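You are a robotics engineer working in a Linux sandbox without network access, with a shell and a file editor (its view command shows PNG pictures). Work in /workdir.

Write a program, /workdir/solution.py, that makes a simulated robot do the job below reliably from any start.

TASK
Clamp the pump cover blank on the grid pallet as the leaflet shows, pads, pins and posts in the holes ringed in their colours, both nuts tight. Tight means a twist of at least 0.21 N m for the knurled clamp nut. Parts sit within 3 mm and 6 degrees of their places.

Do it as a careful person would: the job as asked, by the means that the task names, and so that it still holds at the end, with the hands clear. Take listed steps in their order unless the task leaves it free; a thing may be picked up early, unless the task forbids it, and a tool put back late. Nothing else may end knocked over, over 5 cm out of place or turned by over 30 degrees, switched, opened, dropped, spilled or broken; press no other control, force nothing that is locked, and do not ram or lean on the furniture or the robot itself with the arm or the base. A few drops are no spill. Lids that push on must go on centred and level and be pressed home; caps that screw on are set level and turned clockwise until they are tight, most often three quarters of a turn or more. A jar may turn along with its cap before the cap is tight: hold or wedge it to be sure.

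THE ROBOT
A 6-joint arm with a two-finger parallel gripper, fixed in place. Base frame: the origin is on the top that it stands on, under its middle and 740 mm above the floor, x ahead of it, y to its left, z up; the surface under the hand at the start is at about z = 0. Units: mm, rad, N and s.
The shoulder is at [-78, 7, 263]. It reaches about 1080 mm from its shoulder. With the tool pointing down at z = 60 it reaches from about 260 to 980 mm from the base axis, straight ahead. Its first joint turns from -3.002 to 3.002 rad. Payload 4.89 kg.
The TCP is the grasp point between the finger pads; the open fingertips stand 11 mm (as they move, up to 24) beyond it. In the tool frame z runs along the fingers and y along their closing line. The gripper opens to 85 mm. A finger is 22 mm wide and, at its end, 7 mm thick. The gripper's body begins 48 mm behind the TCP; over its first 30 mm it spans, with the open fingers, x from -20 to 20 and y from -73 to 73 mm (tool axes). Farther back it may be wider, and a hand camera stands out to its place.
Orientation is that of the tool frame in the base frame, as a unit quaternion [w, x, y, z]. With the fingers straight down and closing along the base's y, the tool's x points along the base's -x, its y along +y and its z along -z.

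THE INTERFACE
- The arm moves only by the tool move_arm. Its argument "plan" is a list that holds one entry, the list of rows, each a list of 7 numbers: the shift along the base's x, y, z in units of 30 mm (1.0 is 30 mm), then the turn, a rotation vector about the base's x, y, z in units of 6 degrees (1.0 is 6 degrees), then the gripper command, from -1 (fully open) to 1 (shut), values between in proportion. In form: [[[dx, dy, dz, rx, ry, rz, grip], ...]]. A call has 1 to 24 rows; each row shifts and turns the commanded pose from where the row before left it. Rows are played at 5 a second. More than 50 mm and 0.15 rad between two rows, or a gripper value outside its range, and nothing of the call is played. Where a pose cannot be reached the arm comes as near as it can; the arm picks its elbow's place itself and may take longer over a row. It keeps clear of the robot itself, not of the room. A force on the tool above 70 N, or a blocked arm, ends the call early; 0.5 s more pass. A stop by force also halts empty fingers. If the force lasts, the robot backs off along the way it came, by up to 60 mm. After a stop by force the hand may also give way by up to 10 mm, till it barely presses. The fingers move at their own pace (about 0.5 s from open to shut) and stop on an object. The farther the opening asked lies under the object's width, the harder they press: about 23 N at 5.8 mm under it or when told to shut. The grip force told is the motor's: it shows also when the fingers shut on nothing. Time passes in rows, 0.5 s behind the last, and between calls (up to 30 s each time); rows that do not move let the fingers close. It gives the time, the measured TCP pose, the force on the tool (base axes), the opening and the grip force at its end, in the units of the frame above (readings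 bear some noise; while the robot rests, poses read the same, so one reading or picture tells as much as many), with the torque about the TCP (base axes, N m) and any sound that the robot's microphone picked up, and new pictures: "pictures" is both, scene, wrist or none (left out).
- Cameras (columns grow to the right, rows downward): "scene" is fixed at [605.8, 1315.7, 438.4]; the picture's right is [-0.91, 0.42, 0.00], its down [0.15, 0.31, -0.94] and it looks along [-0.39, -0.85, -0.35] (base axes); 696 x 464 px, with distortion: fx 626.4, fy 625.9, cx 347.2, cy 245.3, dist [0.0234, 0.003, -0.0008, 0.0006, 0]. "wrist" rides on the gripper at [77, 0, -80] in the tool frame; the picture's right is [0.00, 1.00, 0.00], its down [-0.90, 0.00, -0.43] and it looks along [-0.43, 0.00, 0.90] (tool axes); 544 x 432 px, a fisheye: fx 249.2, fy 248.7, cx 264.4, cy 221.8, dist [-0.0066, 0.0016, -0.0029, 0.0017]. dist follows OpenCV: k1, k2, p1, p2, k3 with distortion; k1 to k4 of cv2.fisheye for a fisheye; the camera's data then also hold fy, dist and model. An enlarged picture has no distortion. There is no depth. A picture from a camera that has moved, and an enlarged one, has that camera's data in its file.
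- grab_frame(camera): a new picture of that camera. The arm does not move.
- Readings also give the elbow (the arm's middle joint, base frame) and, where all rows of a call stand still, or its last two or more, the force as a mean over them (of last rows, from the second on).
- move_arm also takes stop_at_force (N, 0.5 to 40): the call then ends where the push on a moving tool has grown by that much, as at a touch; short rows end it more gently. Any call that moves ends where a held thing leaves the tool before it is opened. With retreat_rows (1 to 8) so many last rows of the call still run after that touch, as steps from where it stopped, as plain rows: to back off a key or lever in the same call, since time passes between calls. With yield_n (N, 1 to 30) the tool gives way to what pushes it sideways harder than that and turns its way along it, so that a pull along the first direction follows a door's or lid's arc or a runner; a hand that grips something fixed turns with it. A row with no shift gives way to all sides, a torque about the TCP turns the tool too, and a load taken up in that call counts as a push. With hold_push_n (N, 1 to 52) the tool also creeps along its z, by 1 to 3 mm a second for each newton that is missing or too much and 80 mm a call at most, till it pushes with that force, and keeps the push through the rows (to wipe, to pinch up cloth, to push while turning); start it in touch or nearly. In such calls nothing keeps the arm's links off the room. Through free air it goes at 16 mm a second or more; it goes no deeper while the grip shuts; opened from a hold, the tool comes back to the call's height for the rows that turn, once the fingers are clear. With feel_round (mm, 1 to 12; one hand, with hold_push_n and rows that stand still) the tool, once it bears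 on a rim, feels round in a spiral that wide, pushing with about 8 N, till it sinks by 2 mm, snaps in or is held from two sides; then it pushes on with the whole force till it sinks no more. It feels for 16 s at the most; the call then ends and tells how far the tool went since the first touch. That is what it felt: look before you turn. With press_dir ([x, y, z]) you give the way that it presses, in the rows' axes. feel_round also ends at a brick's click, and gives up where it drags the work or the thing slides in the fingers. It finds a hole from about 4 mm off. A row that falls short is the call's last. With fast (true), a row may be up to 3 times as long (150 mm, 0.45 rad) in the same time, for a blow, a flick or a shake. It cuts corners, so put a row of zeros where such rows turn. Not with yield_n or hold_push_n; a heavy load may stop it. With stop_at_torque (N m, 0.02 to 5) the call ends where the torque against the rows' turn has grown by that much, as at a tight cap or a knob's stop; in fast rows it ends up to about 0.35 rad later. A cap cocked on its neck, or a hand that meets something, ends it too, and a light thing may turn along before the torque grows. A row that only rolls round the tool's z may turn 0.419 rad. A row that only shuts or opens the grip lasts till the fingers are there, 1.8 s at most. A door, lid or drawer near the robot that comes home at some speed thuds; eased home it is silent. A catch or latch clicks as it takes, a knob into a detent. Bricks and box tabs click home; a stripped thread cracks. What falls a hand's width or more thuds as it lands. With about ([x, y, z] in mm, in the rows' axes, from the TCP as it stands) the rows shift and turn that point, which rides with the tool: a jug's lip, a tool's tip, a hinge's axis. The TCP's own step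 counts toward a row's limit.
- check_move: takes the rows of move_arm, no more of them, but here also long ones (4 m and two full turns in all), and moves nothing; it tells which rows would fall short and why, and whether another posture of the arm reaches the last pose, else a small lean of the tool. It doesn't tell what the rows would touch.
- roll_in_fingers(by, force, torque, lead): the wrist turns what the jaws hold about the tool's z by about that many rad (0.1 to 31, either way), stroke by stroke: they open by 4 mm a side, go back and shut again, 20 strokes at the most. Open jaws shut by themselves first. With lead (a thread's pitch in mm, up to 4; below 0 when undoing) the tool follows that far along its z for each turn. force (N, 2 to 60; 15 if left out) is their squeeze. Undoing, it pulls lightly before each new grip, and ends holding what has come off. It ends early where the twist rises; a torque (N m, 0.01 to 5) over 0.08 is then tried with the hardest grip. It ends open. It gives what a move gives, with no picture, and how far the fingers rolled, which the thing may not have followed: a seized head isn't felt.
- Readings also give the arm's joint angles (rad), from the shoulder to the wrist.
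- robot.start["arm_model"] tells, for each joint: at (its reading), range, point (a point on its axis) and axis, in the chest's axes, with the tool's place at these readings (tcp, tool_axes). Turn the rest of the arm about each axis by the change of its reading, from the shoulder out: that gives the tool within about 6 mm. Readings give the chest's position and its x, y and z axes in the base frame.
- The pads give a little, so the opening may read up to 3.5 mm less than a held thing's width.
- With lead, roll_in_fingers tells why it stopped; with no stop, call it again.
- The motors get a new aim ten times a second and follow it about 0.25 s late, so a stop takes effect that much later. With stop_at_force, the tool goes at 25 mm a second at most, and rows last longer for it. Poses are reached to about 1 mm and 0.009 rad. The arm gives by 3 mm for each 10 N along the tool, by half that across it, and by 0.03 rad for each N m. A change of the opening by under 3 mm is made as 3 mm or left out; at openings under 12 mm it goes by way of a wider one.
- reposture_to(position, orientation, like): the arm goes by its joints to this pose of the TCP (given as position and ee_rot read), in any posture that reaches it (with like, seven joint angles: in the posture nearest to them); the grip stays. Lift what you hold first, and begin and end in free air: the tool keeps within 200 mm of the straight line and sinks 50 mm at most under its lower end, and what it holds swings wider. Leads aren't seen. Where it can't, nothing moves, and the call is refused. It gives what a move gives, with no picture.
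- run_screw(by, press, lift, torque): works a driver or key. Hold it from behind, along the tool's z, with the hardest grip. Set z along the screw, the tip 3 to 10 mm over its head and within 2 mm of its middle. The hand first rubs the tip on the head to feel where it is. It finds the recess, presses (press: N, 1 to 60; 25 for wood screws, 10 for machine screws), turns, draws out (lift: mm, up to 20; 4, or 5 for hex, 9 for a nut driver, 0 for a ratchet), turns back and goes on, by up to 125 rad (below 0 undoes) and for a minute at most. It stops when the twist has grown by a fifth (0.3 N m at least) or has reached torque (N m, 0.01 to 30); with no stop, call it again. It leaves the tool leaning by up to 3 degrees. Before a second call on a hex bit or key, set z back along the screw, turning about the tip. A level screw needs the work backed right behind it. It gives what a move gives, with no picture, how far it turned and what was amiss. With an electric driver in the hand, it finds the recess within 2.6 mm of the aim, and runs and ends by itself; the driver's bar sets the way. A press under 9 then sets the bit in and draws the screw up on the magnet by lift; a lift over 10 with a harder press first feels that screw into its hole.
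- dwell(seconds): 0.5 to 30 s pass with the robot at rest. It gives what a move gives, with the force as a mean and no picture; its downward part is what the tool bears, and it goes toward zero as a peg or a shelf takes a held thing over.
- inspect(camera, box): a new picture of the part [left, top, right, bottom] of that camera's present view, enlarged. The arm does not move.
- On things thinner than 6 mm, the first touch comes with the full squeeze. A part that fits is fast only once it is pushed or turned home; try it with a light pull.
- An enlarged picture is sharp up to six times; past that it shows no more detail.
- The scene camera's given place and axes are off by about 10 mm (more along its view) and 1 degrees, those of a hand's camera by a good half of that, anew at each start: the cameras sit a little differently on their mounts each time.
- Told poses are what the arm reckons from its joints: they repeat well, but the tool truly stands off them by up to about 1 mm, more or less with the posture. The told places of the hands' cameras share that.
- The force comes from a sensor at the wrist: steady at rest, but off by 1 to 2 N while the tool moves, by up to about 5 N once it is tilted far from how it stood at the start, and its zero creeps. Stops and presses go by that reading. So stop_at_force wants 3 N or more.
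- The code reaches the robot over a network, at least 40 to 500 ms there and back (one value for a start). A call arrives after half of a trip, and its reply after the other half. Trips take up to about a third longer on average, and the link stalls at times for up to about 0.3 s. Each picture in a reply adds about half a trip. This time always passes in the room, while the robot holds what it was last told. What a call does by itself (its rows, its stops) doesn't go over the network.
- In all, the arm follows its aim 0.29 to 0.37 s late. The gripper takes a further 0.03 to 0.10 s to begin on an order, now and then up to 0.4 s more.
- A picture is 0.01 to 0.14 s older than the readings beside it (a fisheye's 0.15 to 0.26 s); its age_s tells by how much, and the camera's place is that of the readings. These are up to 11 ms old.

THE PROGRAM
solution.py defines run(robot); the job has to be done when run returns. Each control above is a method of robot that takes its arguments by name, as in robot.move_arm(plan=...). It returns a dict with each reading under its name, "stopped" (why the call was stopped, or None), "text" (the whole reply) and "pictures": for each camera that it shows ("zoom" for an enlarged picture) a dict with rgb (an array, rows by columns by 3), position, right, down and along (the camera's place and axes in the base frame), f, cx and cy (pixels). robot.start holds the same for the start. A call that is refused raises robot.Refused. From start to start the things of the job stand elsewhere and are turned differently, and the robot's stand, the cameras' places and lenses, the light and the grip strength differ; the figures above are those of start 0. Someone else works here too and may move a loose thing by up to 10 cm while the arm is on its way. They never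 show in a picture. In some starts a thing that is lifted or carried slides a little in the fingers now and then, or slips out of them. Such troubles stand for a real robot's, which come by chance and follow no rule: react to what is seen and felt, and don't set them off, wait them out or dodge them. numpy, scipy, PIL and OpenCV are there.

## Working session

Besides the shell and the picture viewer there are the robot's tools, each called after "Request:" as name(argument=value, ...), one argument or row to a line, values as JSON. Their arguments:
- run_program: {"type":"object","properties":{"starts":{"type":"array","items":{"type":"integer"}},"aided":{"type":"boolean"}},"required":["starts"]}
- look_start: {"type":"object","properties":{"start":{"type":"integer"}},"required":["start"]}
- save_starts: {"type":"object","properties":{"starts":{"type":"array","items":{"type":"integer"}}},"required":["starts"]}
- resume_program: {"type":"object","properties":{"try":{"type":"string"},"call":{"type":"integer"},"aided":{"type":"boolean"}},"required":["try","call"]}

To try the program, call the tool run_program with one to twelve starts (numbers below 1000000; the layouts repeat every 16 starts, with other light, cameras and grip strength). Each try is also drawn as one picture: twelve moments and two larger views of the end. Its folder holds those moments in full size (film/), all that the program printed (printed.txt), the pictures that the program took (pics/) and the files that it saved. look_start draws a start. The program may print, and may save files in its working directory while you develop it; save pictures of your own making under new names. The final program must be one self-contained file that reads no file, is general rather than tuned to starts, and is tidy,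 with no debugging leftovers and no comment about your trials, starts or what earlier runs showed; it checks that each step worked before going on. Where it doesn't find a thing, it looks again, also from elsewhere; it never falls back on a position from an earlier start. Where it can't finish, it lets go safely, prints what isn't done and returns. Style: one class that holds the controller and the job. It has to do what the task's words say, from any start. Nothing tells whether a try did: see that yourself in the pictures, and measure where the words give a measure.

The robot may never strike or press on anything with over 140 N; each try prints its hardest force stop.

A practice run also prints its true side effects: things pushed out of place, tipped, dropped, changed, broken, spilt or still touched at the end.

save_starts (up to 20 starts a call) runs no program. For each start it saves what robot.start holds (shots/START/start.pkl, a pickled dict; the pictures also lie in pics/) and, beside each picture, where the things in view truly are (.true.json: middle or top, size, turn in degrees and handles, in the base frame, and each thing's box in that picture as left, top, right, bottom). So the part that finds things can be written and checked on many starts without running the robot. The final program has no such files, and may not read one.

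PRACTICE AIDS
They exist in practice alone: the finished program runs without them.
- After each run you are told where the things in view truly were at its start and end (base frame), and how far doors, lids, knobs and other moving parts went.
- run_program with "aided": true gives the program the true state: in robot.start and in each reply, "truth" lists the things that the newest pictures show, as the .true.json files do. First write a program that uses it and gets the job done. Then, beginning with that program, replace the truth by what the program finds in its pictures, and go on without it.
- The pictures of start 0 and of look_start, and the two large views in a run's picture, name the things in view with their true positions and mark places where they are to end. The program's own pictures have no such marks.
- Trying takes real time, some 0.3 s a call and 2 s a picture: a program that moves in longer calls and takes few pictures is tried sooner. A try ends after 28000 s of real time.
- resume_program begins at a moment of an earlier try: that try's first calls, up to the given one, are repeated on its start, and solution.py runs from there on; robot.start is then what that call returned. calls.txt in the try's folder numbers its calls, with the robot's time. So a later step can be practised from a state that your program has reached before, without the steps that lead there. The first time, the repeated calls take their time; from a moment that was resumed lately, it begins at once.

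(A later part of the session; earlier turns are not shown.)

```bash
cd /workdir && cat src/20_arm.py src/30_camera.py
```

```text
    # ------------------------------------------------------------------ the arm and its room

    @staticmethod
    def joints(tools):
        """The joint angles for a stack of tool poses; not a number where there are none."""
        x, y, z = (tools[:, :3, i] for i in range(3))
        wrist = tools[:, :3, 3] - HAND * z - SHOULDER
        with np.errstate(invalid="ignore", divide="ignore"):
            pan = np.arctan2(wrist[:, 1], wrist[:, 0]) - np.arcsin(SIDE_STEP / np.hypot(*wrist[:, :2].T))
            ahead = np.c_[np.cos(pan), np.sin(pan), 0 * pan]
            left = np.cross(UP, ahead)
            back = np.cross(left, z)
            back /= np.linalg.norm(back, axis=1, keepdims=True)
            out, up = ((wrist + WRIST * back) * ahead).sum(1), (wrist + WRIST * back)[:, 2]
            elbow = np.arccos((out ** 2 + up ** 2 - UPPER_ARM ** 2 - FOREARM ** 2) / (2 * UPPER_ARM * FOREARM))
        lift = np.arctan2(out, up) - np.arctan2(FOREARM * np.sin(elbow), UPPER_ARM + FOREARM * np.cos(elbow))
        pitch = lift + elbow + np.arctan2(-back[:, 2], -(back * ahead).sum(1))
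        swing = np.arccos((z * left).sum(1).clip(-1, 1))
        return np.c_[pan, lift, elbow, pitch, swing, np.arctan2(-(y * back).sum(1), (x * back).sum(1))]

    @staticmethod
    def posture(joints):
        """The tool poses for a stack of joint angles, with the places of the arm's links."""
        pan, lift, elbow, pitch, swing, roll = joints.T[:, :, None]
        ahead = np.hstack([np.cos(pan), np.sin(pan), 0 * pan])
        left = np.cross(UP, ahead)
        bend = SHOULDER + UPPER_ARM * (np.sin(lift) * ahead + np.cos(lift) * UP)
        forearm = bend + FOREARM * (np.sin(lift + elbow) * ahead + np.cos(lift + elbow) * UP)
        back = -np.cos(pitch - lift - elbow) * ahead - np.sin(pitch - lift - elbow) * UP
        wrist = forearm + SIDE_STEP * left - WRIST * back
        z = np.cos(swing) * left + np.sin(swing) * np.cross(back, left)
        x = np.cos(roll) * back + np.sin(roll) * np.cross(z, back)
        tools = np.tile(np.eye(4), (len(joints), 1, 1))
        tools[:, :3] = np.stack([x, np.cross(z, x), z, wrist + HAND * z], axis=2)
        links = [wrist, wrist + 0.5 * WRIST * back, wrist + WRIST * back, forearm + 0.5 * SIDE_STEP * left]
        links += [forearm + share * (bend - forearm) for share in (0, 0.2, 0.4)]
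        return Record(tools=tools, links=np.stack(links, axis=1), left=left, bend=bend)

    @staticmethod
    def fingertip(opening):
        """How far the fingertips stand beyond the TCP at this opening."""
        return 11 + 57.15 * (np.sqrt(1 - (opening / 114.3 - 0.094) ** 2) - 0.76)

    def hand_balls(self, opening):
        """The hand as balls (x, y, z, radius) in the tool frame."""
        tip, half = self.fingertip(opening), opening / 2
        balls = [(0, 0, z, 42) for z in (-115, -150, -190)]
        balls += [(0, 0, -70, 24), (84, 0, -88, 27), (50, 0, -105, 20), (-42, 0, -86, 22), (-42, 0, -105, 22)]
        for side in -1, 1:
            balls += [(x, side * (half + 3.5), tip - z, 3.7) for x in (-8, -3, 3, 8) for z in (3.2, 9, 15)]
            balls += [(x, side * (half + 7), tip - z, 7.5) for x in (-4, 4) for z in (23, 33)]
            balls += [(x, side * (half + 14), tip - z, 14.5) for x in (-6, 6) for z in (50, 66)]
            balls += [(0, side * (half / 2 + 14), -75, 24)]
        return np.array(balls)

    def room(self, tools, opening, ignore=(), load=None, floor=0.0):
        """The least gap (mm, up to 30) round the arm at each tool pose; negative where it cannot be.

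        load holds points of a carried part in the tool frame.
        """
        joints = self.joints(tools)
        valid = ((joints > JOINTS_LOW) & (joints < JOINTS_HIGH)).all(1)
        room = np.full(len(tools), -100.0)
        if not valid.any():
            return room
        arm, balls = self.posture(joints[valid]), self.hand_balls(opening)
        if load is not None:
            balls = np.vstack([balls, np.c_[load, np.full(len(load), 2.0)]])
        centres = np.concatenate([self.carry(tools[valid], balls[:, :3]), arm.links], axis=1)
        radii = np.r_[balls[:, 3], np.full(arm.links.shape[1], 60.0)]
        heights = centres[..., 2] - radii - floor
        gaps = np.minimum(30.0, np.where(radii < 5, 4 * heights, heights) - 4)
        for thing in self.things:
            if not any(thing is other for other in (self.held, *ignore)):
                shape = self.shapes[thing.kind]
                middle = self.carry(thing.pose, shape.middle)
                near = np.linalg.norm(centres - middle, axis=2) < shape.size + radii + shape.berth + 30
                gap = self.distance(thing, centres[near]) - radii[np.nonzero(near)[1]] - shape.berth
                gaps[near] = np.minimum(gaps[near], gap)
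        for start, end in ((SHOULDER + 0 * arm.left, SHOULDER + 160 * arm.left),
                           (SHOULDER + 138 * arm.left, arm.bend + 138 * arm.left)):
            link, offsets = (end - start)[:, None], centres[:, :len(balls) + 1] - start[:, None]
            share = ((offsets * link).sum(2) / (link ** 2).sum(2)).clip(0, 1)
            gap = np.linalg.norm(offsets - share[..., None] * link, axis=2) - radii[:len(balls) + 1] - 75
            gaps[:, :len(balls) + 1] = np.minimum(gaps[:, :len(balls) + 1], gap)
        room[valid] = gaps.min(1)
        return room

    def room_along(self, starts, shifts, opening, ignore=(), load=None):
        """The least room on straight moves that begin at a stack of tool poses."""
        steps = int(np.linalg.norm(shifts, axis=-1).max() / 15) + 2
        room = np.full(len(starts), 30.0)
        for share in np.linspace(0, 1, steps):
            free = room > -5
            moved = self.shifted(starts, share * shifts)[free]
            room[free] = np.minimum(room[free], self.room(moved, opening, ignore, load))
        return room

    def load_points(self, kind, pose):
        """A sparse set of points on the rims and faces of a part in that pose."""
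        points = np.vstack([self.shapes[kind].corners * (share, share, 1) for share in (1, 0.7, 0.4, 0.1)])
        return self.carry(pose, points[np.unique((points / 9).round(), axis=0, return_index=True)[1]])

    def effort(self, tools, start=None):
        """How far the joints have to turn to get to each tool pose."""
        start = self.joints((self.tool if start is None else start)[None])
        return np.nan_to_num(abs(self.joints(tools) - start) @ [2, 1, 1, 1, 1, 0.5], nan=20)

    # ------------------------------------------------------------------ moving

    def true_pose(self, reckoned):
        """Where the tool truly is when the arm reckons it at this pose."""
        joints = self.joints(reckoned[None])
        return reckoned if np.isnan(joints).any() else self.posture(joints + self.joint_errors).tools[0]

    def note(self, reading):
        """Takes over a reading of the robot."""
        w, x, y, z = reading["ee_rot"]
        self.reading = reading
        self.measured = self.pose(reading["position"], Rotation.from_quat([x, y, z, w]).as_rotvec())
        self.put_tool(self.true_pose(self.measured))
        return reading

    def put_tool(self, pose):
        self.tool = pose
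        if self.held:
            self.held.pose = pose @ self.held.grip

    def arrived(self, goal):
        """Whether the tool is at the goal. A reading is noisier than a move, so one that agrees is passed over."""
        miss = np.linalg.norm((self.tool - goal)[:3, 3]) + 100 * np.linalg.norm(self.turn_between(self.tool, goal))
        if miss < 2.5:
            self.put_tool(goal)
        return miss < 9

    def row(self, shift=(0, 0, 0), turn=(0, 0, 0)):
        grip = 1 - 2 * self.opening / FULL_OPENING
        return [float(value) for value in (*np.divide(shift, 30), *np.degrees(turn) / 6, grip)]

    def rows(self, poses, step):
        """The rows that lead from where the tool is through the poses, in steps of at most step mm."""
        rows = []
        for start, end in zip([self.tool, *poses], poses):
            shift, turn = end[:3, 3] - start[:3, 3], self.turn_between(start, end)
            count = int(max(np.linalg.norm(shift) / step, np.linalg.norm(turn) / 0.14)) + 1
            rows += [self.row(shift / count, turn / count)] * count
        return rows

    def play(self, rows, **options):
        """Plays rows and tells whether a stop ended them early."""
        for first in range(0, len(rows), 24):
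            if self.note(self.robot.move_arm(plan=[rows[first:first + 24]], **options))["stopped"]:
                return True
        return False

    def move(self, *poses, step=45.0):
        """Goes through the poses in free air and checks that the tool has arrived."""
        if self.play(self.rows(poses, step) + [self.row()]) or not self.arrived(poses[-1]):
            raise RuntimeError(f"a move ended early: {self.reading['stopped'] or 'out of reach'}")

    def touch(self, goal, force):
        """Goes slowly toward a pose and tells whether the tool met something on the way."""
        return self.play(self.rows([goal], 3.0), stop_at_force=force) or not self.arrived(goal)

    def set_opening(self, opening):
        self.opening = float(min(opening, FULL_OPENING))
        self.play([self.row()] * 5)

    def accepted(self, poses):
        """Asks the robot whether it can go through the poses without meeting itself."""
        poses = [poses[i] for i in np.unique(np.linspace(0, len(poses) - 1, 24).round().astype(int))]
        rows = [self.row(end[:3, 3] - start[:3, 3], self.turn_between(start, end))
                for start, end in zip([self.tool, *poses], poses)]
        return "would fall short" not in self.robot.check_move(plan=[rows])["text"]

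    def sweep(self, start, end, count=1):
        """At least count tool poses on the way from start to end, with all joints turning evenly."""
        first, last = self.joints(np.array([start, end]))
        if np.isnan(first + last).any():
            return None
        count = max(count, np.linalg.norm(end[:3, 3] - start[:3, 3]) / 25, abs(last - first).max() / 0.1)
        return self.posture(np.linspace(first, last, int(count) + 2)[1:]).tools

    @staticmethod
    def cheapest_way(costs, start, end):
        """The cells of a grid of costs that make the cheapest way from start to end; None if there is none."""
        steps = np.array([step for step in product((-1, 0, 1), repeat=2) if any(step)])
        lengths = np.linalg.norm(steps, axis=1)[:, None, None]
        left = np.full(costs.shape, np.inf)
        left[end] = 0
        for _ in range(2 * sum(costs.shape)):
            padded = np.pad(left, 1, constant_values=np.inf)
            onward = np.array([np.roll(padded, -step, (0, 1))[1:-1, 1:-1] for step in steps]) + lengths * costs
            left = np.minimum(left, onward.min(0))
        way, best = [start], steps[onward.argmin(0)]
        while way[-1] != end and left[start] < np.inf:
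            way.append(tuple(way[-1] + best[way[-1]]))
        return np.array(way) if way[-1] == end else None

    def ground_way(self, start, end):
        """Level points for the held part from start to end, round other things rather than over them."""
        cell, margin = 14.0, 12
        corner = np.minimum(start, end)[:2] - margin * cell
        first, last = (tuple(((point[:2] - corner) / cell).round().astype(int)) for point in (start, end))
        spots = corner + cell * np.moveaxis(np.indices(np.maximum(first, last) + margin), 0, 2)
        costs = 1 + (330 - np.linalg.norm(spots - SHOULDER[:2], axis=2)).clip(0) / 20
        for height in 10, 80:
            gaps = self.gaps(np.insert(spots, 2, height, axis=2), self.held) - self.shapes[self.held.kind].size
            costs += 2 - 2 * np.tanh(gaps / 16)
        cells = self.cheapest_way(costs, first, last)
        inner = gaussian_filter1d(corner + cell * cells, 1.5, axis=0, mode="nearest")[1:-1]
        return np.vstack([start[:2], inner, end[:2]])

    def low_route(self, goal, then=()):
        """A free way to the goal on which the held part stays low, or None. then is to follow it."""
        part, ends = self.held, np.array([self.tool, goal])
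        load = self.load_points(part.kind, part.grip)
        middle = self.carry(part.grip, self.shapes[part.kind].middle[None])
        ground = self.ground_way(*self.carry(ends, middle)[:, 0]) @ [1, 1j]
        tools = self.sweep(self.tool, goal, len(ground) - 2)
        if tools is None:
            return None
        tools = np.vstack([ends[:1], tools])
        ground = np.interp(np.linspace(0, 1, len(tools)), np.linspace(0, 1, len(ground)), ground)
        tools[:, :2, 3] += np.c_[ground.real, ground.imag] - self.carry(tools, middle)[:, 0, :2]
        heights = CARRY + np.arange(-2, 18) * 8.0
        lifts = heights - self.carry(tools, load)[..., 2].min(1, keepdims=True)
        grid = self.shifted(np.repeat(tools[:, None], len(heights), axis=1), lifts[..., None] * UP)
        room = self.room(grid.reshape(-1, 4, 4), self.reading["width"], load=load).reshape(lifts.shape)
        first, last = ((index, abs(lifts[index]).argmin()) for index in (0, len(tools) - 1))
        onward = 2.0 * np.arange(len(tools))[:, None] - 1
        least = np.minimum(room[first] + onward, room[last] + onward[::-1]).clip(max=5)
        cramp = np.maximum(14 - room, CARRY - heights).clip(0)
        cells = self.cheapest_way(np.where(room > least, 1 + heights / 40 + cramp ** 2 / 4, np.inf), first, last)
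        if cells is None or min(room[first], room[last]) < -10 or max(abs(lifts[first]), abs(lifts[last])) > 8:
            return None
        way = [*grid[tuple(cells[1:-1].T)], goal]
        return way if self.accepted(way + list(then)) else None

    def route(self, goal, then=()):
        """A free way to the goal, or None: back off, cross over, come in. then is to follow it."""
        load = self.held and self.load_points(self.held.kind, self.held.grip)
        opening = self.reading["width"]
        ends = self.room(np.array([self.tool, goal]), opening, load=load)
        asked = 0
        for lifts in sorted(product((0, 60, 130, 220, 320), repeat=2), key=sum):
            for slant in 0, 1, 2:
                out, over = (self.shifted(end, lift * (UP - slant * (UP + end[:3, 2])))
                             for end, lift in zip((self.tool, goal), lifts))
                legs = [self.sweep(self.tool, out), self.sweep(out, over), self.sweep(over, goal)]
                if any(leg is None for leg in legs):
                    continue
                first, middle, last = (self.room(leg, opening, load=load, floor=floor).min()
                                       for leg, floor in zip(legs, (0, FLOOR, 0)))
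                if first > min(ends[0] - 1, 5) and middle > 10 and last > np.clip(ends[1] - 1, 0, 5):
                    way = list(np.vstack(legs))
                    if self.accepted(way + list(then)):
                        return way
                    asked += 1
                    if asked == 2:
                        return None
        return None

    def travel(self, goals, then=lambda index: ()):
        """Goes to the first of the goals that has a free way to it, and gives its index."""
        for index, goal in enumerate(goals[:24]):
            way = (self.held and self.low_route(goal, then(index))) or self.route(goal, then(index))
            if way:
                self.move(*way)
                return index
        raise RuntimeError("no free way leads there")

    # ------------------------------------------------------------------ taking pictures

    @staticmethod
    def squared(pose):
        """The nearest pose with truly square axes."""
        u, _, v = np.linalg.svd(pose[:3, :3])
        return np.vstack([np.c_[u @ v, pose[:3, 3]], [0, 0, 0, 1]])

    def make_view(self, picture):
        """A picture with its camera's data, as log brightness and two log colour ratios.

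        The camera's told place is steadier than a reading, so the tool's pose is taken from it.
        """
        told = self.squared(np.array([picture[key] for key in ("right", "down", "along", "position")]).T)
        self.mounts.append(np.linalg.inv(self.measured) @ told)
        self.camera_mount = self.squared(np.mean(self.mounts, axis=0))
        logs = np.log(cv2.GaussianBlur(picture["rgb"].astype(np.float32), (0, 0), 0.8) + 12)
        image = np.dstack([logs.mean(2), logs[..., 0] - logs[..., 1], logs[..., 1] - logs[..., 2]])
        view = Record(image=image, lens=picture, told=told, mount=self.camera_mount, opening=self.reading["width"])
        self.place_view(view)
        self.put_tool(view.tool)
        return view

    def place_view(self, view):
        """Works out where the tool and the camera truly stood for a view."""
        view.tool = self.true_pose(view.told @ np.linalg.inv(view.mount))
        view.camera = view.tool @ view.mount @ self.camera_fix

    def project(self, view, points):
        """The pixels at which points appear in a view."""
        local = self.carry(np.linalg.inv(view.camera), points)
        lens = view.lens
        if lens.get("model") == "fisheye":
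            aside = np.hypot(local[..., :1], local[..., 1:2]).clip(1e-9)
            angle = np.arctan2(aside, local[..., 2:]).clip(max=1.4)
            scale = angle * np.polyval([*lens["dist"][3::-1], 1], angle ** 2) / aside
        else:
            scale = 1 / local[..., 2:].clip(1e-3)
        return local[..., :2] * scale * [lens["f"], lens.get("fy", lens["f"])] + [lens["cx"], lens["cy"]]

    def hand_solids(self, opening):
        tip, half = self.fingertip(opening), opening / 2
        solids = [self.block((-25, 25), (-half - 30, half + 30), (-200, -45), spacing=50)]
        for side in -1, 1:
            solids.append(self.block((-11, 11), sorted((side * half, side * (half + 12))), (-60, tip), spacing=9))
            solids.append(self.block((-20, 20), sorted((side * (half + 2), side * (half + 30))), (-60, tip - 38),
                                     spacing=20))
        return solids

    def visible(self, view, points, ignore=()):
        """Which points lie in the picture with neither the hand nor a known thing in front of them."""
        pixels, eye = self.project(view, points), view.camera[:3, 3]
        shown = ((pixels > 4) & (pixels < np.array(view.image.shape[1::-1]) - 5)).all(1)
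        screens = [(view.tool, self.hand_solids(view.opening))]
        screens += [(thing.pose, self.shapes[thing.kind].solids) for thing in self.things
                    if not any(thing is other for other in ignore)]
        for pose, solids in screens:
            inverse = np.linalg.inv(pose)
            shown[shown] = ~self.hidden(solids, self.carry(inverse, points[shown]), self.carry(inverse, eye))
        return shown

    def wide_view(self):
        return self.make_view(self.robot.grab_frame(camera="wrist")["pictures"]["wrist"])

    def close_view(self, point, radius):
        """An enlarged picture of what lies within radius of a point."""
        lens = self.robot.start["pictures"]["wrist"]
        whole = Record(camera=self.tool @ self.camera_mount @ self.camera_fix, lens=lens)
        size = np.array(lens["rgb"].shape[1::-1])
        half = lens["f"] * np.arctan(radius / np.linalg.norm(point - whole.camera[:3, 3]))
        half = int(np.clip(half, 46, 150))
        left, top = (self.project(whole, point) - half).clip(0, size - 2 * half).astype(int).tolist()
        box = [left, top, left + 2 * half, top + 2 * half]
        return self.make_view(self.robot.inspect(camera="wrist", box=box)["pictures"]["zoom"])

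    def look_at(self, point, distance, radius, slant=0.0, bearing=None, yaw=None, ray=(-0.1, 0, 1)):
        """Brings the camera to that distance from a point and takes a close view of it.

        It looks as nearly as it can at the given slant from straight down, toward the given bearing,
        and with the tool at the given yaw. ray is the line of sight in the tool's axes.
        """
        yaws = np.arange(12) * np.pi / 6
        leans = [(0.0, 0.0)] + list(product((0.2, 0.4, 0.6, 0.8), yaws))
        tools, costs = [], []
        for lean, toward in leans:
            tilt = self.pose(turn=lean * np.array([np.sin(toward), -np.cos(toward), 0]))
            cost = 10 * abs(lean - slant) + (0 if bearing is None else 4 * (1 - np.cos(toward - bearing)))
            for spin in yaws:
                tools.append(tilt @ self.hand_down((0, 0, 0), spin))
                costs.append(cost + (0 if yaw is None else 6 * (1 - np.cos(spin - yaw))))
        tools = np.array(tools)
        sight = self.camera_mount[:3, 3] + distance * np.divide(ray, np.linalg.norm(ray))
        tools[:, :3, 3] = point - tools[:, :3, :3] @ sight
        eyes = (tools @ self.camera_mount)[:, :3, 3]
        usable = self.room(tools, self.reading["width"]) > 15
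        for thing in self.things:
            if thing.kind in ("stand", "leaflet"):
                inverse = np.linalg.inv(thing.pose)
                usable &= ~self.hidden(self.shapes[thing.kind].solids, self.carry(inverse, eyes),
                                       self.carry(inverse, point), grown=0)
        order = np.argsort(costs + 0.5 * self.effort(tools))
        self.travel(tools[order[usable[order]]])
        return self.close_view(point, radius)
```

```bash
cd /workdir && cat src/40_fit.py; sed -n 1,200p src/50_detect.py
```

```text
    # ------------------------------------------------------------------ fitting shapes to pictures

    def edges(self, view, thing, reach):
        """Finds the picture's edges within reach (mm) of a thing's visible contour.

        For each point of the contour it gives how far aside the edge lies (mm), how clear it is
        (0 to 1), and the direction in which the point would have to move to get there.
        """
        eye = view.camera[:3, 3]
        points, tangents, marks = self.contour(thing.kind, thing.pose, eye)
        total = len(points)
        shown = self.visible(view, points, [thing])
        points, tangents = points[shown], tangents[shown]
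        if len(points) < 8:
            return None
        across = np.cross(points - eye, tangents)
        across /= np.linalg.norm(across, axis=1, keepdims=True).clip(1e-6)
        pixels = self.project(view, points)
        along = self.project(view, points + 0.1 * tangents) - pixels
        along /= np.linalg.norm(along, axis=1, keepdims=True).clip(1e-9)
        normals = along[:, ::-1] * [1, -1]
        scale = 10 * ((self.project(view, points + 0.1 * across) - pixels) * normals).sum(1)
        span = max(1.5, reach * np.median(abs(scale)))
        steps = np.arange(-np.ceil(span) - 2, np.ceil(span) + 2.1, 0.5)
        profiles = 0
        for slide in -1.5, 0, 1.5:
            spots = ((pixels + slide * along)[:, None] + normals[:, None] * steps[:, None]).astype(np.float32)
            profiles += cv2.remap(view.image, spots, None, cv2.INTER_LINEAR, borderMode=cv2.BORDER_REPLICATE)
        slopes = np.linalg.norm(gaussian_filter1d(profiles, 1.5, axis=1, order=1, mode="nearest"), axis=2) / 1.5
        before, slope, after = slopes[:, :-2], slopes[:, 1:-1], slopes[:, 2:]
        clear = np.where((slope > before) & (slope >= after), slope ** 2 / (slope ** 2 + 0.03 ** 2), 0)
        best = np.arange(len(points)), (clear * slope ** 0.3 * np.exp(-(steps[1:-1] / span) ** 2)).argmax(1)
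        bend = (before[best] - 2 * slope[best] + after[best]).clip(max=-1e-9)
        aside = steps[1:-1][best[1]] + 0.25 * ((before[best] - after[best]) / bend).clip(-1, 1)
        grain = 1 / abs(scale).clip(0.05)
        return Record(points=points, across=across, aside=aside * grain * np.sign(scale), clear=clear[best],
                      grain=grain, marks=marks[shown], share=len(points) / total)

    @staticmethod
    def weights(edges, reach):
        """Weights that make a whole contour count about as much as a dozen good measurements."""
        noise = 0.1 + 0.3 * edges.grain
        agree = 1 / (1 + (edges.aside / np.maximum(1.5 * noise, reach / 3)) ** 2)
        return 12 * edges.clear * agree ** 2 / noise ** 2 / max(len(noise), 60)

    def fit(self, thing, views, spread, axes=np.eye(3), reaches=(3, 2, 1.5, 1, 0.7)):
        """Moves a thing to where the views show it, and gives how well it matches them (0 to 1).

        spread tells how far it may be off: mm along the axes, then rad about them.
        """
        stiffness, moved = np.diag(1 / np.square(spread)), np.zeros(6)
        for reach in reaches:
            centre = self.carry(thing.pose, self.shapes[thing.kind].middle)
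            matrix, pull = stiffness.copy(), -stiffness @ moved
            for edges in filter(None, (self.edges(view, thing, reach) for view in views)):
                effect = np.c_[edges.across @ axes, np.cross(edges.points - centre, edges.across) @ axes]
                weighted = effect.T * self.weights(edges, reach)
                matrix += weighted @ effect
                pull += weighted @ edges.aside
            step = np.linalg.solve(matrix, pull)
            moved += step
            turn, axis = axes @ step[3:], thing.pose[:3, 2]
            if thing.kind in ROUND:
                turn -= axis * (axis @ turn)
            thing.pose = self.pose(centre + axes @ step[:3], turn) @ self.shifted(thing.pose, -centre)
        return self.match(thing, views)

    def match(self, thing, views):
        """The share of a thing's contour that lies on edges in the views; nil if it is mostly hidden."""
        scores = []
        for edges in (self.edges(view, thing, 1.0) for view in views):
            if edges and edges.share > (0.1 if thing is self.pallet else 0.3):
                hits = edges.clear * np.exp(-0.5 * (edges.aside / (0.25 + 0.7 * edges.grain)) ** 2)
                scores.append(np.mean([hits[part].mean() for part in (edges.marks, ~edges.marks) if part.sum() > 3]))
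        return float(np.mean(scores)) if scores else 0.0

    def calibrate(self, views, lifts=(0,)):
        """Finds how the camera truly sits on the hand and how far the joints read off, from views of the pallet."""
        holes = np.array([(i * PITCH, j * PITCH, DECK) for i in (-3, -1, 1, 3) for j in (-1, 1)])
        rough, fix, sightings = self.pallet.pose, self.camera_fix, []
        for view in views:
            if self.refind_pallet(view, 25, lifts, (10, 10, 10, 0.03, 0.03, 0.2)):
                sightings.append((view, self.project(view, self.carry(self.pallet.pose, holes))))
            self.pallet.pose = rough
        if len(sightings) < 5:
            raise RuntimeError("the pallet shows in too few pictures")
        probes = [self.hand_down(SHOULDER + (reach, 0, -230), 0) for reach in (350, 500, 650)]

        def misfit(guess):
            self.pallet.pose = rough @ self.pose(guess[:3], guess[3] * UP)
            self.camera_fix = fix @ self.pose(guess[4:7], guess[7:10])
            self.joint_errors = np.r_[guess[10:], 0]
            for view in views:
                self.place_view(view)
            errors = [self.project(view, self.carry(self.pallet.pose, holes)) - pixels for view, pixels in sightings]
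            strays = [(self.true_pose(probe) - probe)[:3, 3] for probe in probes]
            return np.r_[np.ravel(errors), 2 * self.pallet.pose[2, 3], 0.5 * np.ravel(strays), 150 * guess[10:]]

        best = least_squares(misfit, np.zeros(15), loss="soft_l1", x_scale="jac").x
        if np.median(abs(misfit(best))) > 1.5:
            raise RuntimeError("the pictures of the pallet do not agree")
    # ------------------------------------------------------------------ finding things

    def sample(self, view, points):
        """What a view shows at a grid of points; not a number outside the picture."""
        pixels = self.project(view, points).astype(np.float32)
        return cv2.remap(view.image, pixels, None, cv2.INTER_LINEAR, borderValue=(np.nan,) * 3)

    @staticmethod
    def level_grid(centre, count, cell, height):
        """count by count points round centre at that height."""
        xs, ys = (middle + (np.arange(count) - (count - 1) / 2) * cell for middle in centre[:2])
        return np.dstack([*np.meshgrid(xs, ys), np.full((count, count), height)])

    def edge_map(self, view, centre, count, cell, height):
        """How clearly edges run which way (as doubled angles), on such a grid."""
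        fine = 2 if cell * view.lens["f"] > 1.5 * view.camera[2, 3] else 1
        level = self.sample(view, self.level_grid(centre, count * fine, cell / fine, height))
        dy, dx = np.nan_to_num(np.gradient(level, cell / fine, axis=(0, 1)))
        tensor = np.dstack([(dx * dx - dy * dy).sum(2), (2 * dx * dy).sum(2), (dx * dx + dy * dy).sum(2)])
        tensor = cv2.GaussianBlur(cv2.resize(tensor, (count, count), interpolation=cv2.INTER_AREA), (0, 0), 0.5)
        return (tensor[..., :2] / (tensor[..., 2:] + 0.035 ** 2)).astype(np.float32)

    def propose(self, view, kind, centre, radius, lift=0.0, turns=None):
        """The likeliest poses of an upright thing within radius of centre, with their scores, best first."""
        shape = self.shapes[kind]
        cell = 1.0 if shape.size < 30 else 2.0 if shape.size < 100 else 3.0
        if turns is None:
            turns = [0] if kind in ROUND else np.linspace(0, 2 * np.pi, int(1.4 * shape.size), endpoint=False)
        points, tangents, _ = self.contour(kind, np.eye(4), 1e4 * UP + 1)
        level = abs(points[:, 2] - shape.face) < 0.5
        places, ways = points[level, :2] @ [1, 1j] / cell, np.angle(tangents[level, :2] @ [1, 1j])
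        half, count = int(abs(places).max()) + 2, int(radius / cell)
        field = self.edge_map(view, centre, 2 * (count + half) + 1, cell, lift + shape.face)
        best, best_turn = np.zeros((2, 2 * count + 1, 2 * count + 1), np.float32)
        for turn in turns:
            spots, normals = places * np.exp(1j * turn) + half * (1 + 1j), -np.exp(2j * (ways + turn))
            pattern = np.zeros((2 * half + 1, 2 * half + 1, 2), np.float32)
            cells = spots.imag.round().astype(int), spots.real.round().astype(int)
            np.add.at(pattern, cells, np.c_[normals.real, normals.imag] / len(spots))
            score = cv2.matchTemplate(field, pattern, cv2.TM_CCORR)
            best_turn[score > best] = turn
            best = np.maximum(best, score)
        peaks = np.argwhere((best > 0.3) & (best == cv2.dilate(best, np.ones((11, 11), np.uint8))))
        return [(best[y, x], self.pose((*centre[:2] + cell * (np.array([x, y]) - count), lift), best_turn[y, x] * UP))
                for y, x in sorted(peaks, key=lambda peak: -best[tuple(peak)])]

    def refind_pallet(self, view, radius, lifts=(0,), spread=RESTING):
        """Moves the pallet to the place within radius where the view shows it; False if there is none."""
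        pallet, known = self.pallet, self.pallet.pose
        turns = np.arctan2(known[1, 0], known[0, 0]) + np.arange(-radius // 5, radius // 5 + 1) / 70
        guesses = [guess for lift in lifts for guess in self.propose(view, "pallet", known[:3, 3], radius, lift, turns)]
        best, place = 0.55, known
        for _, guess in sorted(guesses, key=lambda guess: -guess[0])[:3]:
            self.put_pallet(guess)
            match = self.fit(pallet, [view], spread, reaches=(3, 3, 2, 2, 1.5, 1, 0.7))
            if match > best:
                best, place = match, pallet.pose
        self.put_pallet(place)
        return place is not known

    def put_pallet(self, pose):
        """Notes the pallet's pose; the parts that are home go with it."""
        self.pallet.pose = pose
        for thing in self.things:
            if thing.seat is not None:
                thing.pose = pose @ thing.seat

    @staticmethod
    def coloured(kind, tints):
        """Which tints (taken against the table's) have the hue of this kind of part."""
        colour = (tints[..., 1] + 1j * tints[..., 2] + TABLE_COLOUR) * np.exp(-1j * HUES[kind])
        return (abs(colour) > 0.3) & (abs(np.angle(colour)) < 0.6)

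    def has_its_colour(self, view, thing):
        """Whether a part has the colour of its kind; what glare has bleached counts for nothing."""
        inside = np.zeros(view.image.shape[:2], np.uint8)
        for solid in self.shapes[thing.kind].solids:
            pixels = self.project(view, self.carry(thing.pose, solid.corners))
            cv2.fillConvexPoly(inside, cv2.convexHull(pixels.clip(-999, 1999).round().astype(np.int32)), 1)
        around = cv2.dilate(inside, np.ones((61, 61), np.uint8)) > inside
        if not around.any():
            return False
        tints = view.image[cv2.erode(inside, None) > 0] - np.median(view.image[around], axis=0)
        if thing.kind not in HUES:
            return all(self.coloured(kind, tints).sum() <= 0.5 * len(tints) for kind in PEGS)
        own = self.coloured(thing.kind, tints)
        return own.sum() + 0.03 * len(own) >= 0.25 * (own | (tints[:, 0] < 0.5)).sum()

    def sunk(self, thing, other):
        """Whether a good part of a thing would be inside another; a peg's ends may be in a large thing's holes."""
        solids = self.shapes[thing.kind].solids[:None if other.kind in ROUND and thing.kind in ROUND else 1]
        cores = (0.8 * solid.corners + 0.2 * solid.corners.mean(0) for solid in solids)
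        return any((self.distance(other, self.carry(thing.pose, core)) < 0).mean() > 0.15 for core in cores)

    def doubts(self, thing):
        """How often such a thing has been refuted at its place."""
        return sum(old.kind == thing.kind and np.linalg.norm(old.middle - self.middle(thing)) < 6
                   for old in self.refuted)

    def add(self, thing):
        """Takes a thing into the list unless it would be inside a known one; a large thing ousts small loose ones."""
        def apart(other):
            return not self.sunk(thing, other) and not self.sunk(other, thing)

        if all(apart(other) or (other.kind in ROUND and other.seat is None and thing.kind not in ROUND)
               for other in self.things):
            self.things = [*filter(apart, self.things), thing]

    def scan(self, view, centre, radius):
        """Adds the things that a view shows upright on the table within radius of centre."""
        found = []
        home = [thing.kind for thing in self.things if thing.seat is not None]
        for kind in (kind for kind in THINGS if home.count(kind) < THINGS[kind]):
            guesses = [(score, self.thing(kind, pose)) for score, pose in self.propose(view, kind, centre, radius)
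                       if score > 0.5]
            middles = np.reshape([self.middle(thing) for _, thing in guesses], (-1, 3))
            for (score, thing), shown in zip(guesses, self.visible(view, middles)):
                if shown and self.has_its_colour(view, thing):
                    match = self.fit(thing, [view], RESTING, reaches=(2.5, 2, 1.2, 0.8))
                    if match > 0.45 and score + match > 1.25:
                        found.append((match + score / 2 + (self.shapes[kind].size > 30), thing))
        for _, thing in sorted(found, key=lambda entry: -entry[0]):
            if not self.doubts(thing) and self.match(thing, [view]) > 0.45:
                self.add(thing)

    def review(self, view):
        """Strikes from the list the loose parts whose places a view shows to be empty."""
        for part in self.things:
            edges = part.kind in PARTS and part.seat is None and self.edges(view, part, 1.0)
            if edges and edges.share > 0.8:
                known = part.pose
                if self.fit(part, [view], (1.5, 1.5, 0.5, 0.005, 0.005, 0.03)) < 0.35:
                    self.things = [thing for thing in self.things if thing is not part]
                part.pose = known

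    def patches(self, view, centre, radius):
        """The kinds and middles of patches in a part's colour and size that no known thing accounts for."""
        points = self.level_grid(centre, radius + 1, 2.0, 4.0)
        plain = [thing for thing in self.things if thing.kind not in (*HUES, "leaflet", "stand")]
        shown = self.visible(view, points.reshape(-1, 3), plain).reshape(points.shape[:2])
        tints, found = self.sample(view, points), []
        for kind in HUES if shown.any() else ():
            mask = (self.coloured(kind, tints - np.median(tints[shown], axis=0)) & shown).astype(np.uint8)
            for operation, size in (cv2.MORPH_CLOSE, 3), (cv2.MORPH_OPEN, 5):
                mask = cv2.morphologyEx(mask, operation, cv2.getStructuringElement(cv2.MORPH_ELLIPSE, (size, size)))
            count, labels = cv2.connectedComponents(mask)
            spots = (points[labels == label] for label in range(1, count))
            found += [(kind, patch.mean(0)) for patch in spots if 30 < len(patch) < 600]
        return found

    @staticmethod
    def attitudes(kind):
        """Rotation vectors for the ways in which a part may come to lie, but for those that look alike."""
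        if kind in ROUND:
            angles = [(heading, pitch, 0) for pitch in range(0, 181, 15)
                      for heading in np.linspace(0, 360, 1 + round(23 * np.sin(np.radians(pitch))), endpoint=False)]
        elif kind == "arm":
            angles = list(product(np.arange(0, 360, 7.5), range(0, 61, 15), range(0, 180, 45)))
        else:
            angles = list(product(range(0, 360, 6), range(0, 76, 15), (0, 15, 30)))
        return Rotation.from_euler("ZYX", angles, degrees=True).as_rotvec()

    def unexplained(self, view):
        """A view with the edges of all known things blanked out."""
        image = view.image.copy()
        for thing in self.things:
            points = self.contour(thing.kind, thing.pose, view.camera[:3, 3])[0]
            for pixel in self.project(view, points[self.visible(view, points, [thing])]):
                cv2.circle(image, pixel.round().astype(int).tolist(), 3, (np.nan,) * 3, -1)
        return Record(**{**vars(view), "image": image})

    def guess_poses(self, kind, views, point):
        """For each attitude, the pose near a point in which a part's contour suits the views best; best first."""
        shape, count = self.shapes[kind], 128
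        cell, heights = 2.0 if shape.size > 50 else 1.5, np.arange(5, 100, 5.0)
        fields = [fft2([self.edge_map(view, point, count, cell, height).view(np.complex64)[..., 0] for height in heights])
                  for view in map(self.unexplained, views)]
        centre, guesses = np.r_[point[:2], 30], []
        for turn in self.attitudes(kind):
            pose, spectra = self.pose(centre, turn) @ self.pose(-shape.middle), 0
            for view, field in zip(views, fields):
                eye = view.camera[:3, 3]
                points, tangents, _ = self.contour(kind, pose, eye)
                rays = np.array([points, points + 0.1 * tangents]) - eye
                spots, beside = (eye - centre + rays * (centre[2] - eye[2]) / rays[..., 2:]) @ [1, 1j, 0] / cell
                pattern = np.zeros((count, count), np.complex64)
                cells = spots.imag.round().astype(int), spots.real.round().astype(int)
                np.add.at(pattern, cells, -np.exp(2j * np.angle(beside - spots)) / len(spots))
                spectra = spectra + field * fft2(pattern).conj()
            low = np.searchsorted(heights, centre[2] - self.lowest(self.thing(kind, pose)) - 3)
            scores = ifft2(spectra[low:]).real
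            z, y, x = np.unravel_index(scores.argmax(), scores.shape)
            shift = *cell * (np.array([x, y]) - (count - 1) / 2), heights[low + z] - centre[2]
            guesses.append((scores.max(), self.shifted(pose, shift)))
        return [pose for _, pose in sorted(guesses, key=lambda guess: -guess[0])]

    def settle(self, part):
        """Squares up a part that lies nearly flat or on its side; on the table, one view will then do for it."""
        shape = self.shapes[part.kind]
        if part.kind in ("arm", "washer") and part.pose[2, 2] < 0:
```

```bash
cd /workdir && sed -n 200,372p src/50_detect.py; cat tracer.py; cat drop_solution.py dev_solution.py; cat tr.sh
```

```text
        if part.kind in ("arm", "washer") and part.pose[2, 2] < 0:
            part.pose = part.pose @ self.pose(shape.middle, (np.pi, 0, 0)) @ self.pose(-shape.middle)
        up = part.pose[2, :3]
        square = up * (1, 1, 0) if part.kind in ROUND and abs(up[2]) < 0.7 else up * (abs(up) == abs(up).max())
        turn = np.cross(square / np.linalg.norm(square), up)
        if np.linalg.norm(turn) < (0.1 if part.kind in ROUND else 0.04):
            part.pose = part.pose @ self.pose(shape.middle, turn) @ self.pose(-shape.middle)
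            foot = min(self.lowest(part), part.pose[2, 3])
            if foot < 3:
                part.pose, part.views = self.shifted(part.pose, -foot * UP), []

    def examine(self, kind, point, likely=()):
        """Looks from three sides for a part that lies anyhow near a point, or in one of the likely poses."""
        point = np.r_[point[:2], 25.0]
        views = [self.look_at(point, 250, 100)]
        for bearing in self.bearing(point) + np.array([2.2, -2.2]):
            views.append(self.look_at(point, 250, 100, slant=0.4, bearing=bearing))
        self.locate(kind, views, [*likely, *self.guess_poses(kind, views, point)[:40]])

    def locate(self, kind, views, guesses):
        """Adds the part that accounts for most edges in the views, if it matches them and could truly be there."""
        part, found = self.thing(kind, None, views), []

        def try_out(pose):
            part.pose = pose
            match = self.fit(part, views, FREE, reaches=(4, 3, 3, 2, 1.5, 1, 0.7))
            if match < 0.25 or self.lowest(part) < -3 or self.doubts(part) > 1:
                return
            seen = [edges for edges in (self.edges(view, part, 1.0) for view in views) if edges]
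            if sum(edges.share for edges in seen) > 1 and not any(self.sunk(part, other) for other in self.things) \
                    and any(self.has_its_colour(view, part) for view in views):
                merit = (match - 0.4) * sum(len(edges.points) for edges in seen)
                found.append(Record(pose=part.pose, match=match, merit=merit))

        for pose in guesses:
            try_out(pose)
        for count in 3, 1:
            for entry in sorted(found, key=lambda entry: -entry.match)[:count]:
                for pose in self.look_alikes(self.thing(kind, entry.pose)):
                    try_out(pose)
        best = max(found, key=lambda entry: entry.merit, default=None)
        if best and best.match > 0.55:
            part.pose = best.pose
            self.settle(part)
            self.add(part)

    def spot_pallet(self, view):
        """Looks for the pallet in a wide view, either way round."""
        centre = view.tool[:3, 3]
        found = []
        for _, guess in self.propose(view, "pallet", centre, 450)[:3]:
            for turn in 0, np.pi:
                pallet = self.thing("pallet", guess @ self.pose(turn=turn * UP))
                match = self.fit(pallet, [view], (10, 10, 8, 1e-4, 1e-4, 0.2), reaches=(6, 4, 4, 3, 2, 2))
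                found.append((match, pallet))
        match, pallet = max(found, key=lambda entry: entry[0], default=(0, None))
        return pallet if match > 0.5 else None

    def spot_leaflet(self, views):
        """Notes the leaflet, whose board stands behind the pallet, where wide views show it best."""
        corners = np.array([(-210, -96.5, 0), (210, -96.5, 0), (210, 38.5, 265), (-210, 38.5, 265)])
        sides = np.roll(corners, -1, axis=0) - corners
        points = (corners + sides * np.linspace(0.03, 0.97, 12)[:, None, None]).reshape(-1, 3)
        inward = np.tile(np.roll(sides / np.linalg.norm(sides, axis=1, keepdims=True), -1, axis=0), (12, 1))
        flat = self.shifted(self.pallet.pose, -self.pallet.pose[2, 3] * UP)
        best = np.array([0.0, 330.0, 0.0])
        for spans, counts, depth in ((220, 130, 0.35), (37, 33, 21), 8), ((14, 10, 0.04), (9, 11, 9), 3):
            places = best + np.array(list(product(*(np.linspace(-a, a, n) for a, n in zip(spans, counts)))))
            poses = np.tile(np.eye(4), (len(places), 1, 1))
            poses[:, :3, :3] = Rotation.from_rotvec(places[:, 2:] * UP).as_matrix()
            poses[:, :2, 3] = places[:, :2]
            scores = 0
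            for view in views:
                self.place_view(view)
                inner, outer = (self.sample(view, self.carry(flat @ poses, points + side * depth * inward))
                                for side in (1, -1))
                scores += np.nan_to_num(np.tanh(3 * (inner - outer)[..., 0])).mean(1)
            best = places[scores.argmax()]
        pose = flat @ poses[scores.argmax()] @ self.pose(turn=np.pi / 2 * UP) @ self.pose(turn=(np.pi / 2, 0, 0))
        if scores.max() > 0.25 * len(views):
            self.things = [thing for thing in self.things if thing.kind != "leaflet"] + [self.thing("leaflet", pose)]

    @staticmethod
    def bearing(point):
        """The direction in which a point lies from the shoulder."""
        return np.arctan2(point[1] - SHOULDER[1], point[0] - SHOULDER[0])

    def find_pallet(self):
        """Looks over the table from high up, further and further round, till the pallet shows."""
        self.move(self.shifted(self.tool, max(0.0, 340 - self.tool[2, 3]) * UP))
        ahead = self.bearing(self.tool[:3, 3])
        for swing in 0, 0.3, -0.3, 0.6, -0.6:
            bearing = np.clip(ahead + swing, -1.4, 1.8)
            self.travel([self.hand_down(SHOULDER + (450 * np.cos(bearing), 450 * np.sin(bearing), 120), bearing)])
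            self.pallet = self.spot_pallet(self.wide_view())
            if self.pallet:
                self.things.append(self.pallet)
                return
        raise RuntimeError("the pallet is not to be seen")

    def view_leaflet(self):
        """Takes wide views of the room behind the pallet."""
        views = []
        for along, turn in (0, 0), (60, 0.4), (-60, -0.4):
            self.travel([self.pallet.pose @ self.hand_down((along, back, 470), turn + spin - np.pi / 2)
                         for back in (150, 100) for spin in (0, 0.3, -0.3)])
            views.append(self.wide_view())
        return views

    def measure_pallet(self):
        """Views the pallet from all round, which fixes both its place and the camera's."""
        deck = self.carry(self.pallet.pose, DECK * UP)
        bearing = self.bearing(deck)
        views = [self.look_at(deck, distance, 135, slant, bearing + aside, bearing + turn, (*ray, 1))
                 for distance, slant, aside, turn, ray in PALLET_VIEWS]
        self.calibrate(views, lifts=range(-20, 21, 4))
        self.calibrate(views)

    def table_spots(self, spacing):
        """A grid of spots round the pallet at which a part can lie."""
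        grid = product(np.arange(-560, 561, spacing), np.arange(-280, 361, spacing), [8.0])
        spots = self.carry(self.pallet.pose, np.array(list(grid)))
        reach = np.linalg.norm((spots - SHOULDER)[:, :2], axis=1)
        usable = (reach > 120) & (reach < 930)
        for thing in self.things:
            if thing.kind in ("stand", "leaflet"):
                usable &= (self.distance(thing, spots) > 10) & (self.distance(thing, spots + (0, 0, 70)) > -30)
        return spots[usable]

    def missing(self, wanted):
        """The kinds of which fewer things are known than there must be."""
        return [kind for kind in wanted if sum(thing.kind == kind for thing in self.things) < THINGS[kind]]

    def search(self, wanted, centre, reach=np.inf, slant=0.0):
        """Searches the table outward from centre till all things of the wanted kinds are known."""
        spots, ring = self.table_spots(40), 35 * np.array([(1, 0, 0), (0, 1, 0), (-1, 0, 0), (0, -1, 0)])
        unseen, examined = spots[np.linalg.norm(spots - centre, axis=1) < reach], {kind: [] for kind in HUES}
        while self.missing(wanted) and len(unseen) > 3:
            urgency = np.exp(-np.linalg.norm(unseen - centre, axis=1) / 250)
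            target = spots[((np.linalg.norm(spots[:, None] - unseen, axis=2) < 150) @ urgency).argmax()]
            seen = np.linalg.norm(unseen - target, axis=1) < 150
            try:
                view = self.look_at(target, 400, 200, slant)
                seen |= np.all([self.visible(view, unseen + aside) for aside in ring], axis=0)
                if self.lost:
                    self.review(view)
                self.scan(view, target, 240)
                for kind, point in self.patches(view, target, 220):
                    if kind in self.missing(wanted) and all(np.linalg.norm(point - old) > 15 for old in examined[kind]):
                        examined[kind].append(point)
                        self.examine(kind, point)
            except RuntimeError as trouble:
                print(f"Cannot look at {target[:2].round()}: {trouble}.")
            unseen = unseen[~seen]

    def find_again(self, centre):
        """Looks for the parts that have gone astray: ever further round, first from high up and then closely.

        The last round looks at a slant, and gives what a close view has refuted another chance.
        """
        spots = self.table_spots(80)
        spots = spots[np.argsort(np.linalg.norm(spots - centre, axis=1))]
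        for reach, slant, close in (220, 0, spots[:9]), (np.inf, 0, spots[9:30]), (np.inf, 0.4, []):
            if slant and self.missing(PARTS):
                self.refuted = []
            self.search(PARTS, centre, reach, slant)
            for spot in close:
                try:
                    for kind in self.missing(PARTS):
                        self.examine(kind, spot)
                except RuntimeError as trouble:
                    print(f"Cannot look at {spot[:2].round()}: {trouble}.")
"""dev: traced job"""
from dev import *
import traceback
np.set_printoptions(precision=2,suppress=True,linewidth=200)
class Traced(job.PalletJob):
    def __init__(s,robot):
        s.f=open('trace.txt','w',buffering=1); s.depth=0; s.log=[]; s.t0=time.time()
        super().__init__(Spy(robot))
    def say(s,*a): print(f"[{s.robot.calls:4d} {s.reading['time']:6.0f}s {time.time()-s.t0:4.0f}r]"+'  '*s.depth,*a,file=s.f)
    def err(s,t):
        T=[x for x in (s.robot.truth or []) if NAMES.get(x['name'])==t.kind]
        if not T or t.pose is None: return ''
        m=s.middle(t); x=min(T,key=lambda x:np.linalg.norm(np.array(x['centre'])-m))
        return f"err {m-np.array(x['centre'])} tilt {x.get('tilt')}"
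    def make_view(s,picture):
        v=super().make_view(picture)
        s.log.append(dict(pic=picture,tool=s.tool,measured=s.measured,opening=s.reading['width'],tag=s.robot.calls,fix=s.camera_fix,dq=s.joint_errors,truth=s.robot.truth,things=[(t.kind,t.pose,t.seat is not None,t is s.held) for t in s.things]))
        return v
    def fit(s,thing,views,*a,**k):
        b=thing.pose; m=super().fit(thing,views,*a,**k)
        if s.inside in('shows_in','check_pallet'):
            s.say(f'fit {thing.kind} pic{len(s.log)-1} m={m:.2f} moved',thing.pose[:3,3]-b[:3,3],np.degrees(s.turn_between(b,thing.pose)),s.err(thing))
        return m
    def touch(s,pose,force):
        r=super().touch(pose,force); s.say('touch',r,'left',s.tool[:3,3]-pose[:3,3],'F',s.reading['contact_force'],'w',s.reading['width'],(s.reading['stopped'] or '')[:70].split(':')[-1].replace(' the force on the tool changed by as much as was ask','')); return r
    def feel_round(s):
        b=s.tool; super().feel_round(); s.say('feel',s.tool[:3,3]-b[:3,3],s.reading['stopped'] or '')
    def check_grip(s,v):
        g=s.held.grip; old,s.inside=s.inside,None; r=super().check_grip(v); s.inside=old
        s.say('SLID' if r else 'grip',(s.held.grip-g)[:3,3],np.degrees(s.turn_between(g,s.held.grip)),s.err(s.held)); return r
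    def note(s,r):
        super().note(r)
        if False or hasattr(s,'robot') and ('rolled' in r['text'] or (r.get('stopped') and 'as much as was asked' not in r['stopped'] and 'it sank' not in r['stopped'])): s.say('TEXT',s.tool[:3,3],r['width'],[l[:250] for l in r['text'].split('\n') if 'roll' in l or 'stop' in l or 'sound' in l])
        return r
    def set_opening(s,o):
        super().set_opening(o)
        if o==0 and s.held: s.say('shut w',s.reading['width'],'lean',np.degrees(np.arccos(min(1,-s.tool[2,2]))).round(),'at',s.tool[:3,3],'griplean',np.degrees(np.arccos(np.clip(-s.held.grip[2,2],-1,1))).round())
    def add(s,t):
        super().add(t)
        if s.things[-1] is t: s.say('add',t.kind,s.middle(t),'tilt %.0f'%np.degrees(np.arccos(t.pose[2,2].clip(-1,1))),'m%.2f'%s.match(t,t.views),f'pic{len(s.log)-1}',s.err(t))
    drops={}; sab=None; throw=0
    def lower_onto(s,seat):
        if s.drops.get(s.held.kind):
            s.drops[s.held.kind]-=1; s.sab=int(s.rng.random()<0.25)
        old,s.inside=s.inside,'lower_onto'
        try: return super().lower_onto(seat)
        except Exception as e:
            s.say('!!',repr(e)[:200]); e.told=1; raise
        finally: s.sab=None; s.inside=old
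    def play(s,rows,**o):
        if s.sab is None or o: return super().play(rows,**o)
        if s.sab: s.sab-=1; return super().play(rows)
        s.sab=None; n=int(s.rng.integers(max(1,len(rows)*5//10),len(rows))); g=max(-1,1-2*(s.held.width+7)/85)
        if s.rng.random()<s.throw:
            t=s.tool[:3,1]*s.rng.choice([-1,1]) if s.rng.random()<0.6 else s.tool[:3,0]*s.rng.choice([-1,1])
            super().play(rows[:max(1,len(rows)//3)]); rows=[s.row((0,0,6),t*0.14)]*int(s.rng.integers(3,7)); n=len(rows); rows+=[s.row()]*3
        rows=rows[:n]+[r[:6]+[g] for r in rows[n:n+2]]; rows+=[s.row()[:6]+[g]]*2; k=len(rows)-24
        if k>0: super().play(rows[:k]); rows=rows[k:]
        super().play(rows); super().play([s.row()]*10)
        s.robot.grab_frame(camera='scene'); inv=np.linalg.inv(s.pallet.pose)
        s.say('DROP',s.held.kind,s.carry(inv,s.middle(s.held)).round(),[(s.carry(inv,np.array(t['centre'])).round().tolist(),t['tilt']) for t in s.robot.truth or [] if NAMES.get(t['name'])==s.held.kind])
        return True
    inside=None
    quick=False
    def seats(s): return [x for x in super().seats() if not(s.quick and x[0]=='nut')]
    def go(s,f=None):
        try: (f or s.run)()
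        except BaseException: traceback.print_exc(file=s.f); raise
        finally:
            s.say('end'); pickle.dump(s.log,open('log.pkl','wb'))
def wrap(name,quiet=False):
    f=getattr(job.PalletJob,name)
    def g(s,*a,**k):
        if not quiet: s.say(name,*[x if isinstance(x,str) else getattr(x,'kind','') for x in a]); s.depth+=1
        old,s.inside=s.inside,name
        try:
            r=f(s,*a,**k)
            if name=='look_again': s.say('again',a[0].kind,f'pic{len(s.log)-1}','tilt %.0f'%np.degrees(np.arccos(a[0].pose[2,2].clip(-1,1))),s.err(a[0]))
            if name=='tighten': s.say('z',s.tool[:3,3],[l[:200] for l in s.reading['text'].split('\n') if 'roll' in l or 'stop' in l])
            return r
        except Exception as e:
            if not getattr(e,'told',0): s.say('!!',name,repr(e)[:300]); e.told=1
            raise
        finally:
            s.inside=old
            if not quiet: s.depth-=1
    setattr(Traced,name,g)
for n in 'find_pallet view_leaflet drag_clear measure_pallet search find_again examine examine_seat mount set_aside recover tighten retighten'.split(): wrap(n)
for n in 'look_again shows_in check_pallet scan pick'.split(): wrap(n,True)
import sys
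sys.path.insert(0,'/workdir')
import tracer, numpy as np
def run(robot):
    t=tracer.Traced(robot); t.rng=np.random.default_rng(tracer.startno())
    t.drops=dict(pad=1,pin=1,blank=1,post=1,arm=2,washer=2,nut=2); t.throw=0.0
    t.go()
import sys
sys.path.insert(0,'/workdir')
import tracer
def run(robot):
    tracer.Traced(robot).go()
#!/bin/sh
# short trace summary
for d in /workdir/runs/$1*; do echo "== $(basename $d) $(tail -1 $d/trace.txt | cut -c1-22)"; awk '/ mount /{m=1} m' $d/trace.txt | grep -E 'DROP|!!|SLID|TEXT.*(left|slip|force|block)|Error|examine |set_aside|add ' | grep -v 'ended early: out of reach' | sed 's/  */ /g; s/RuntimeError//' | uniq -f3 | cut -c1-${2:-150} | head -${3:-14}; done
```

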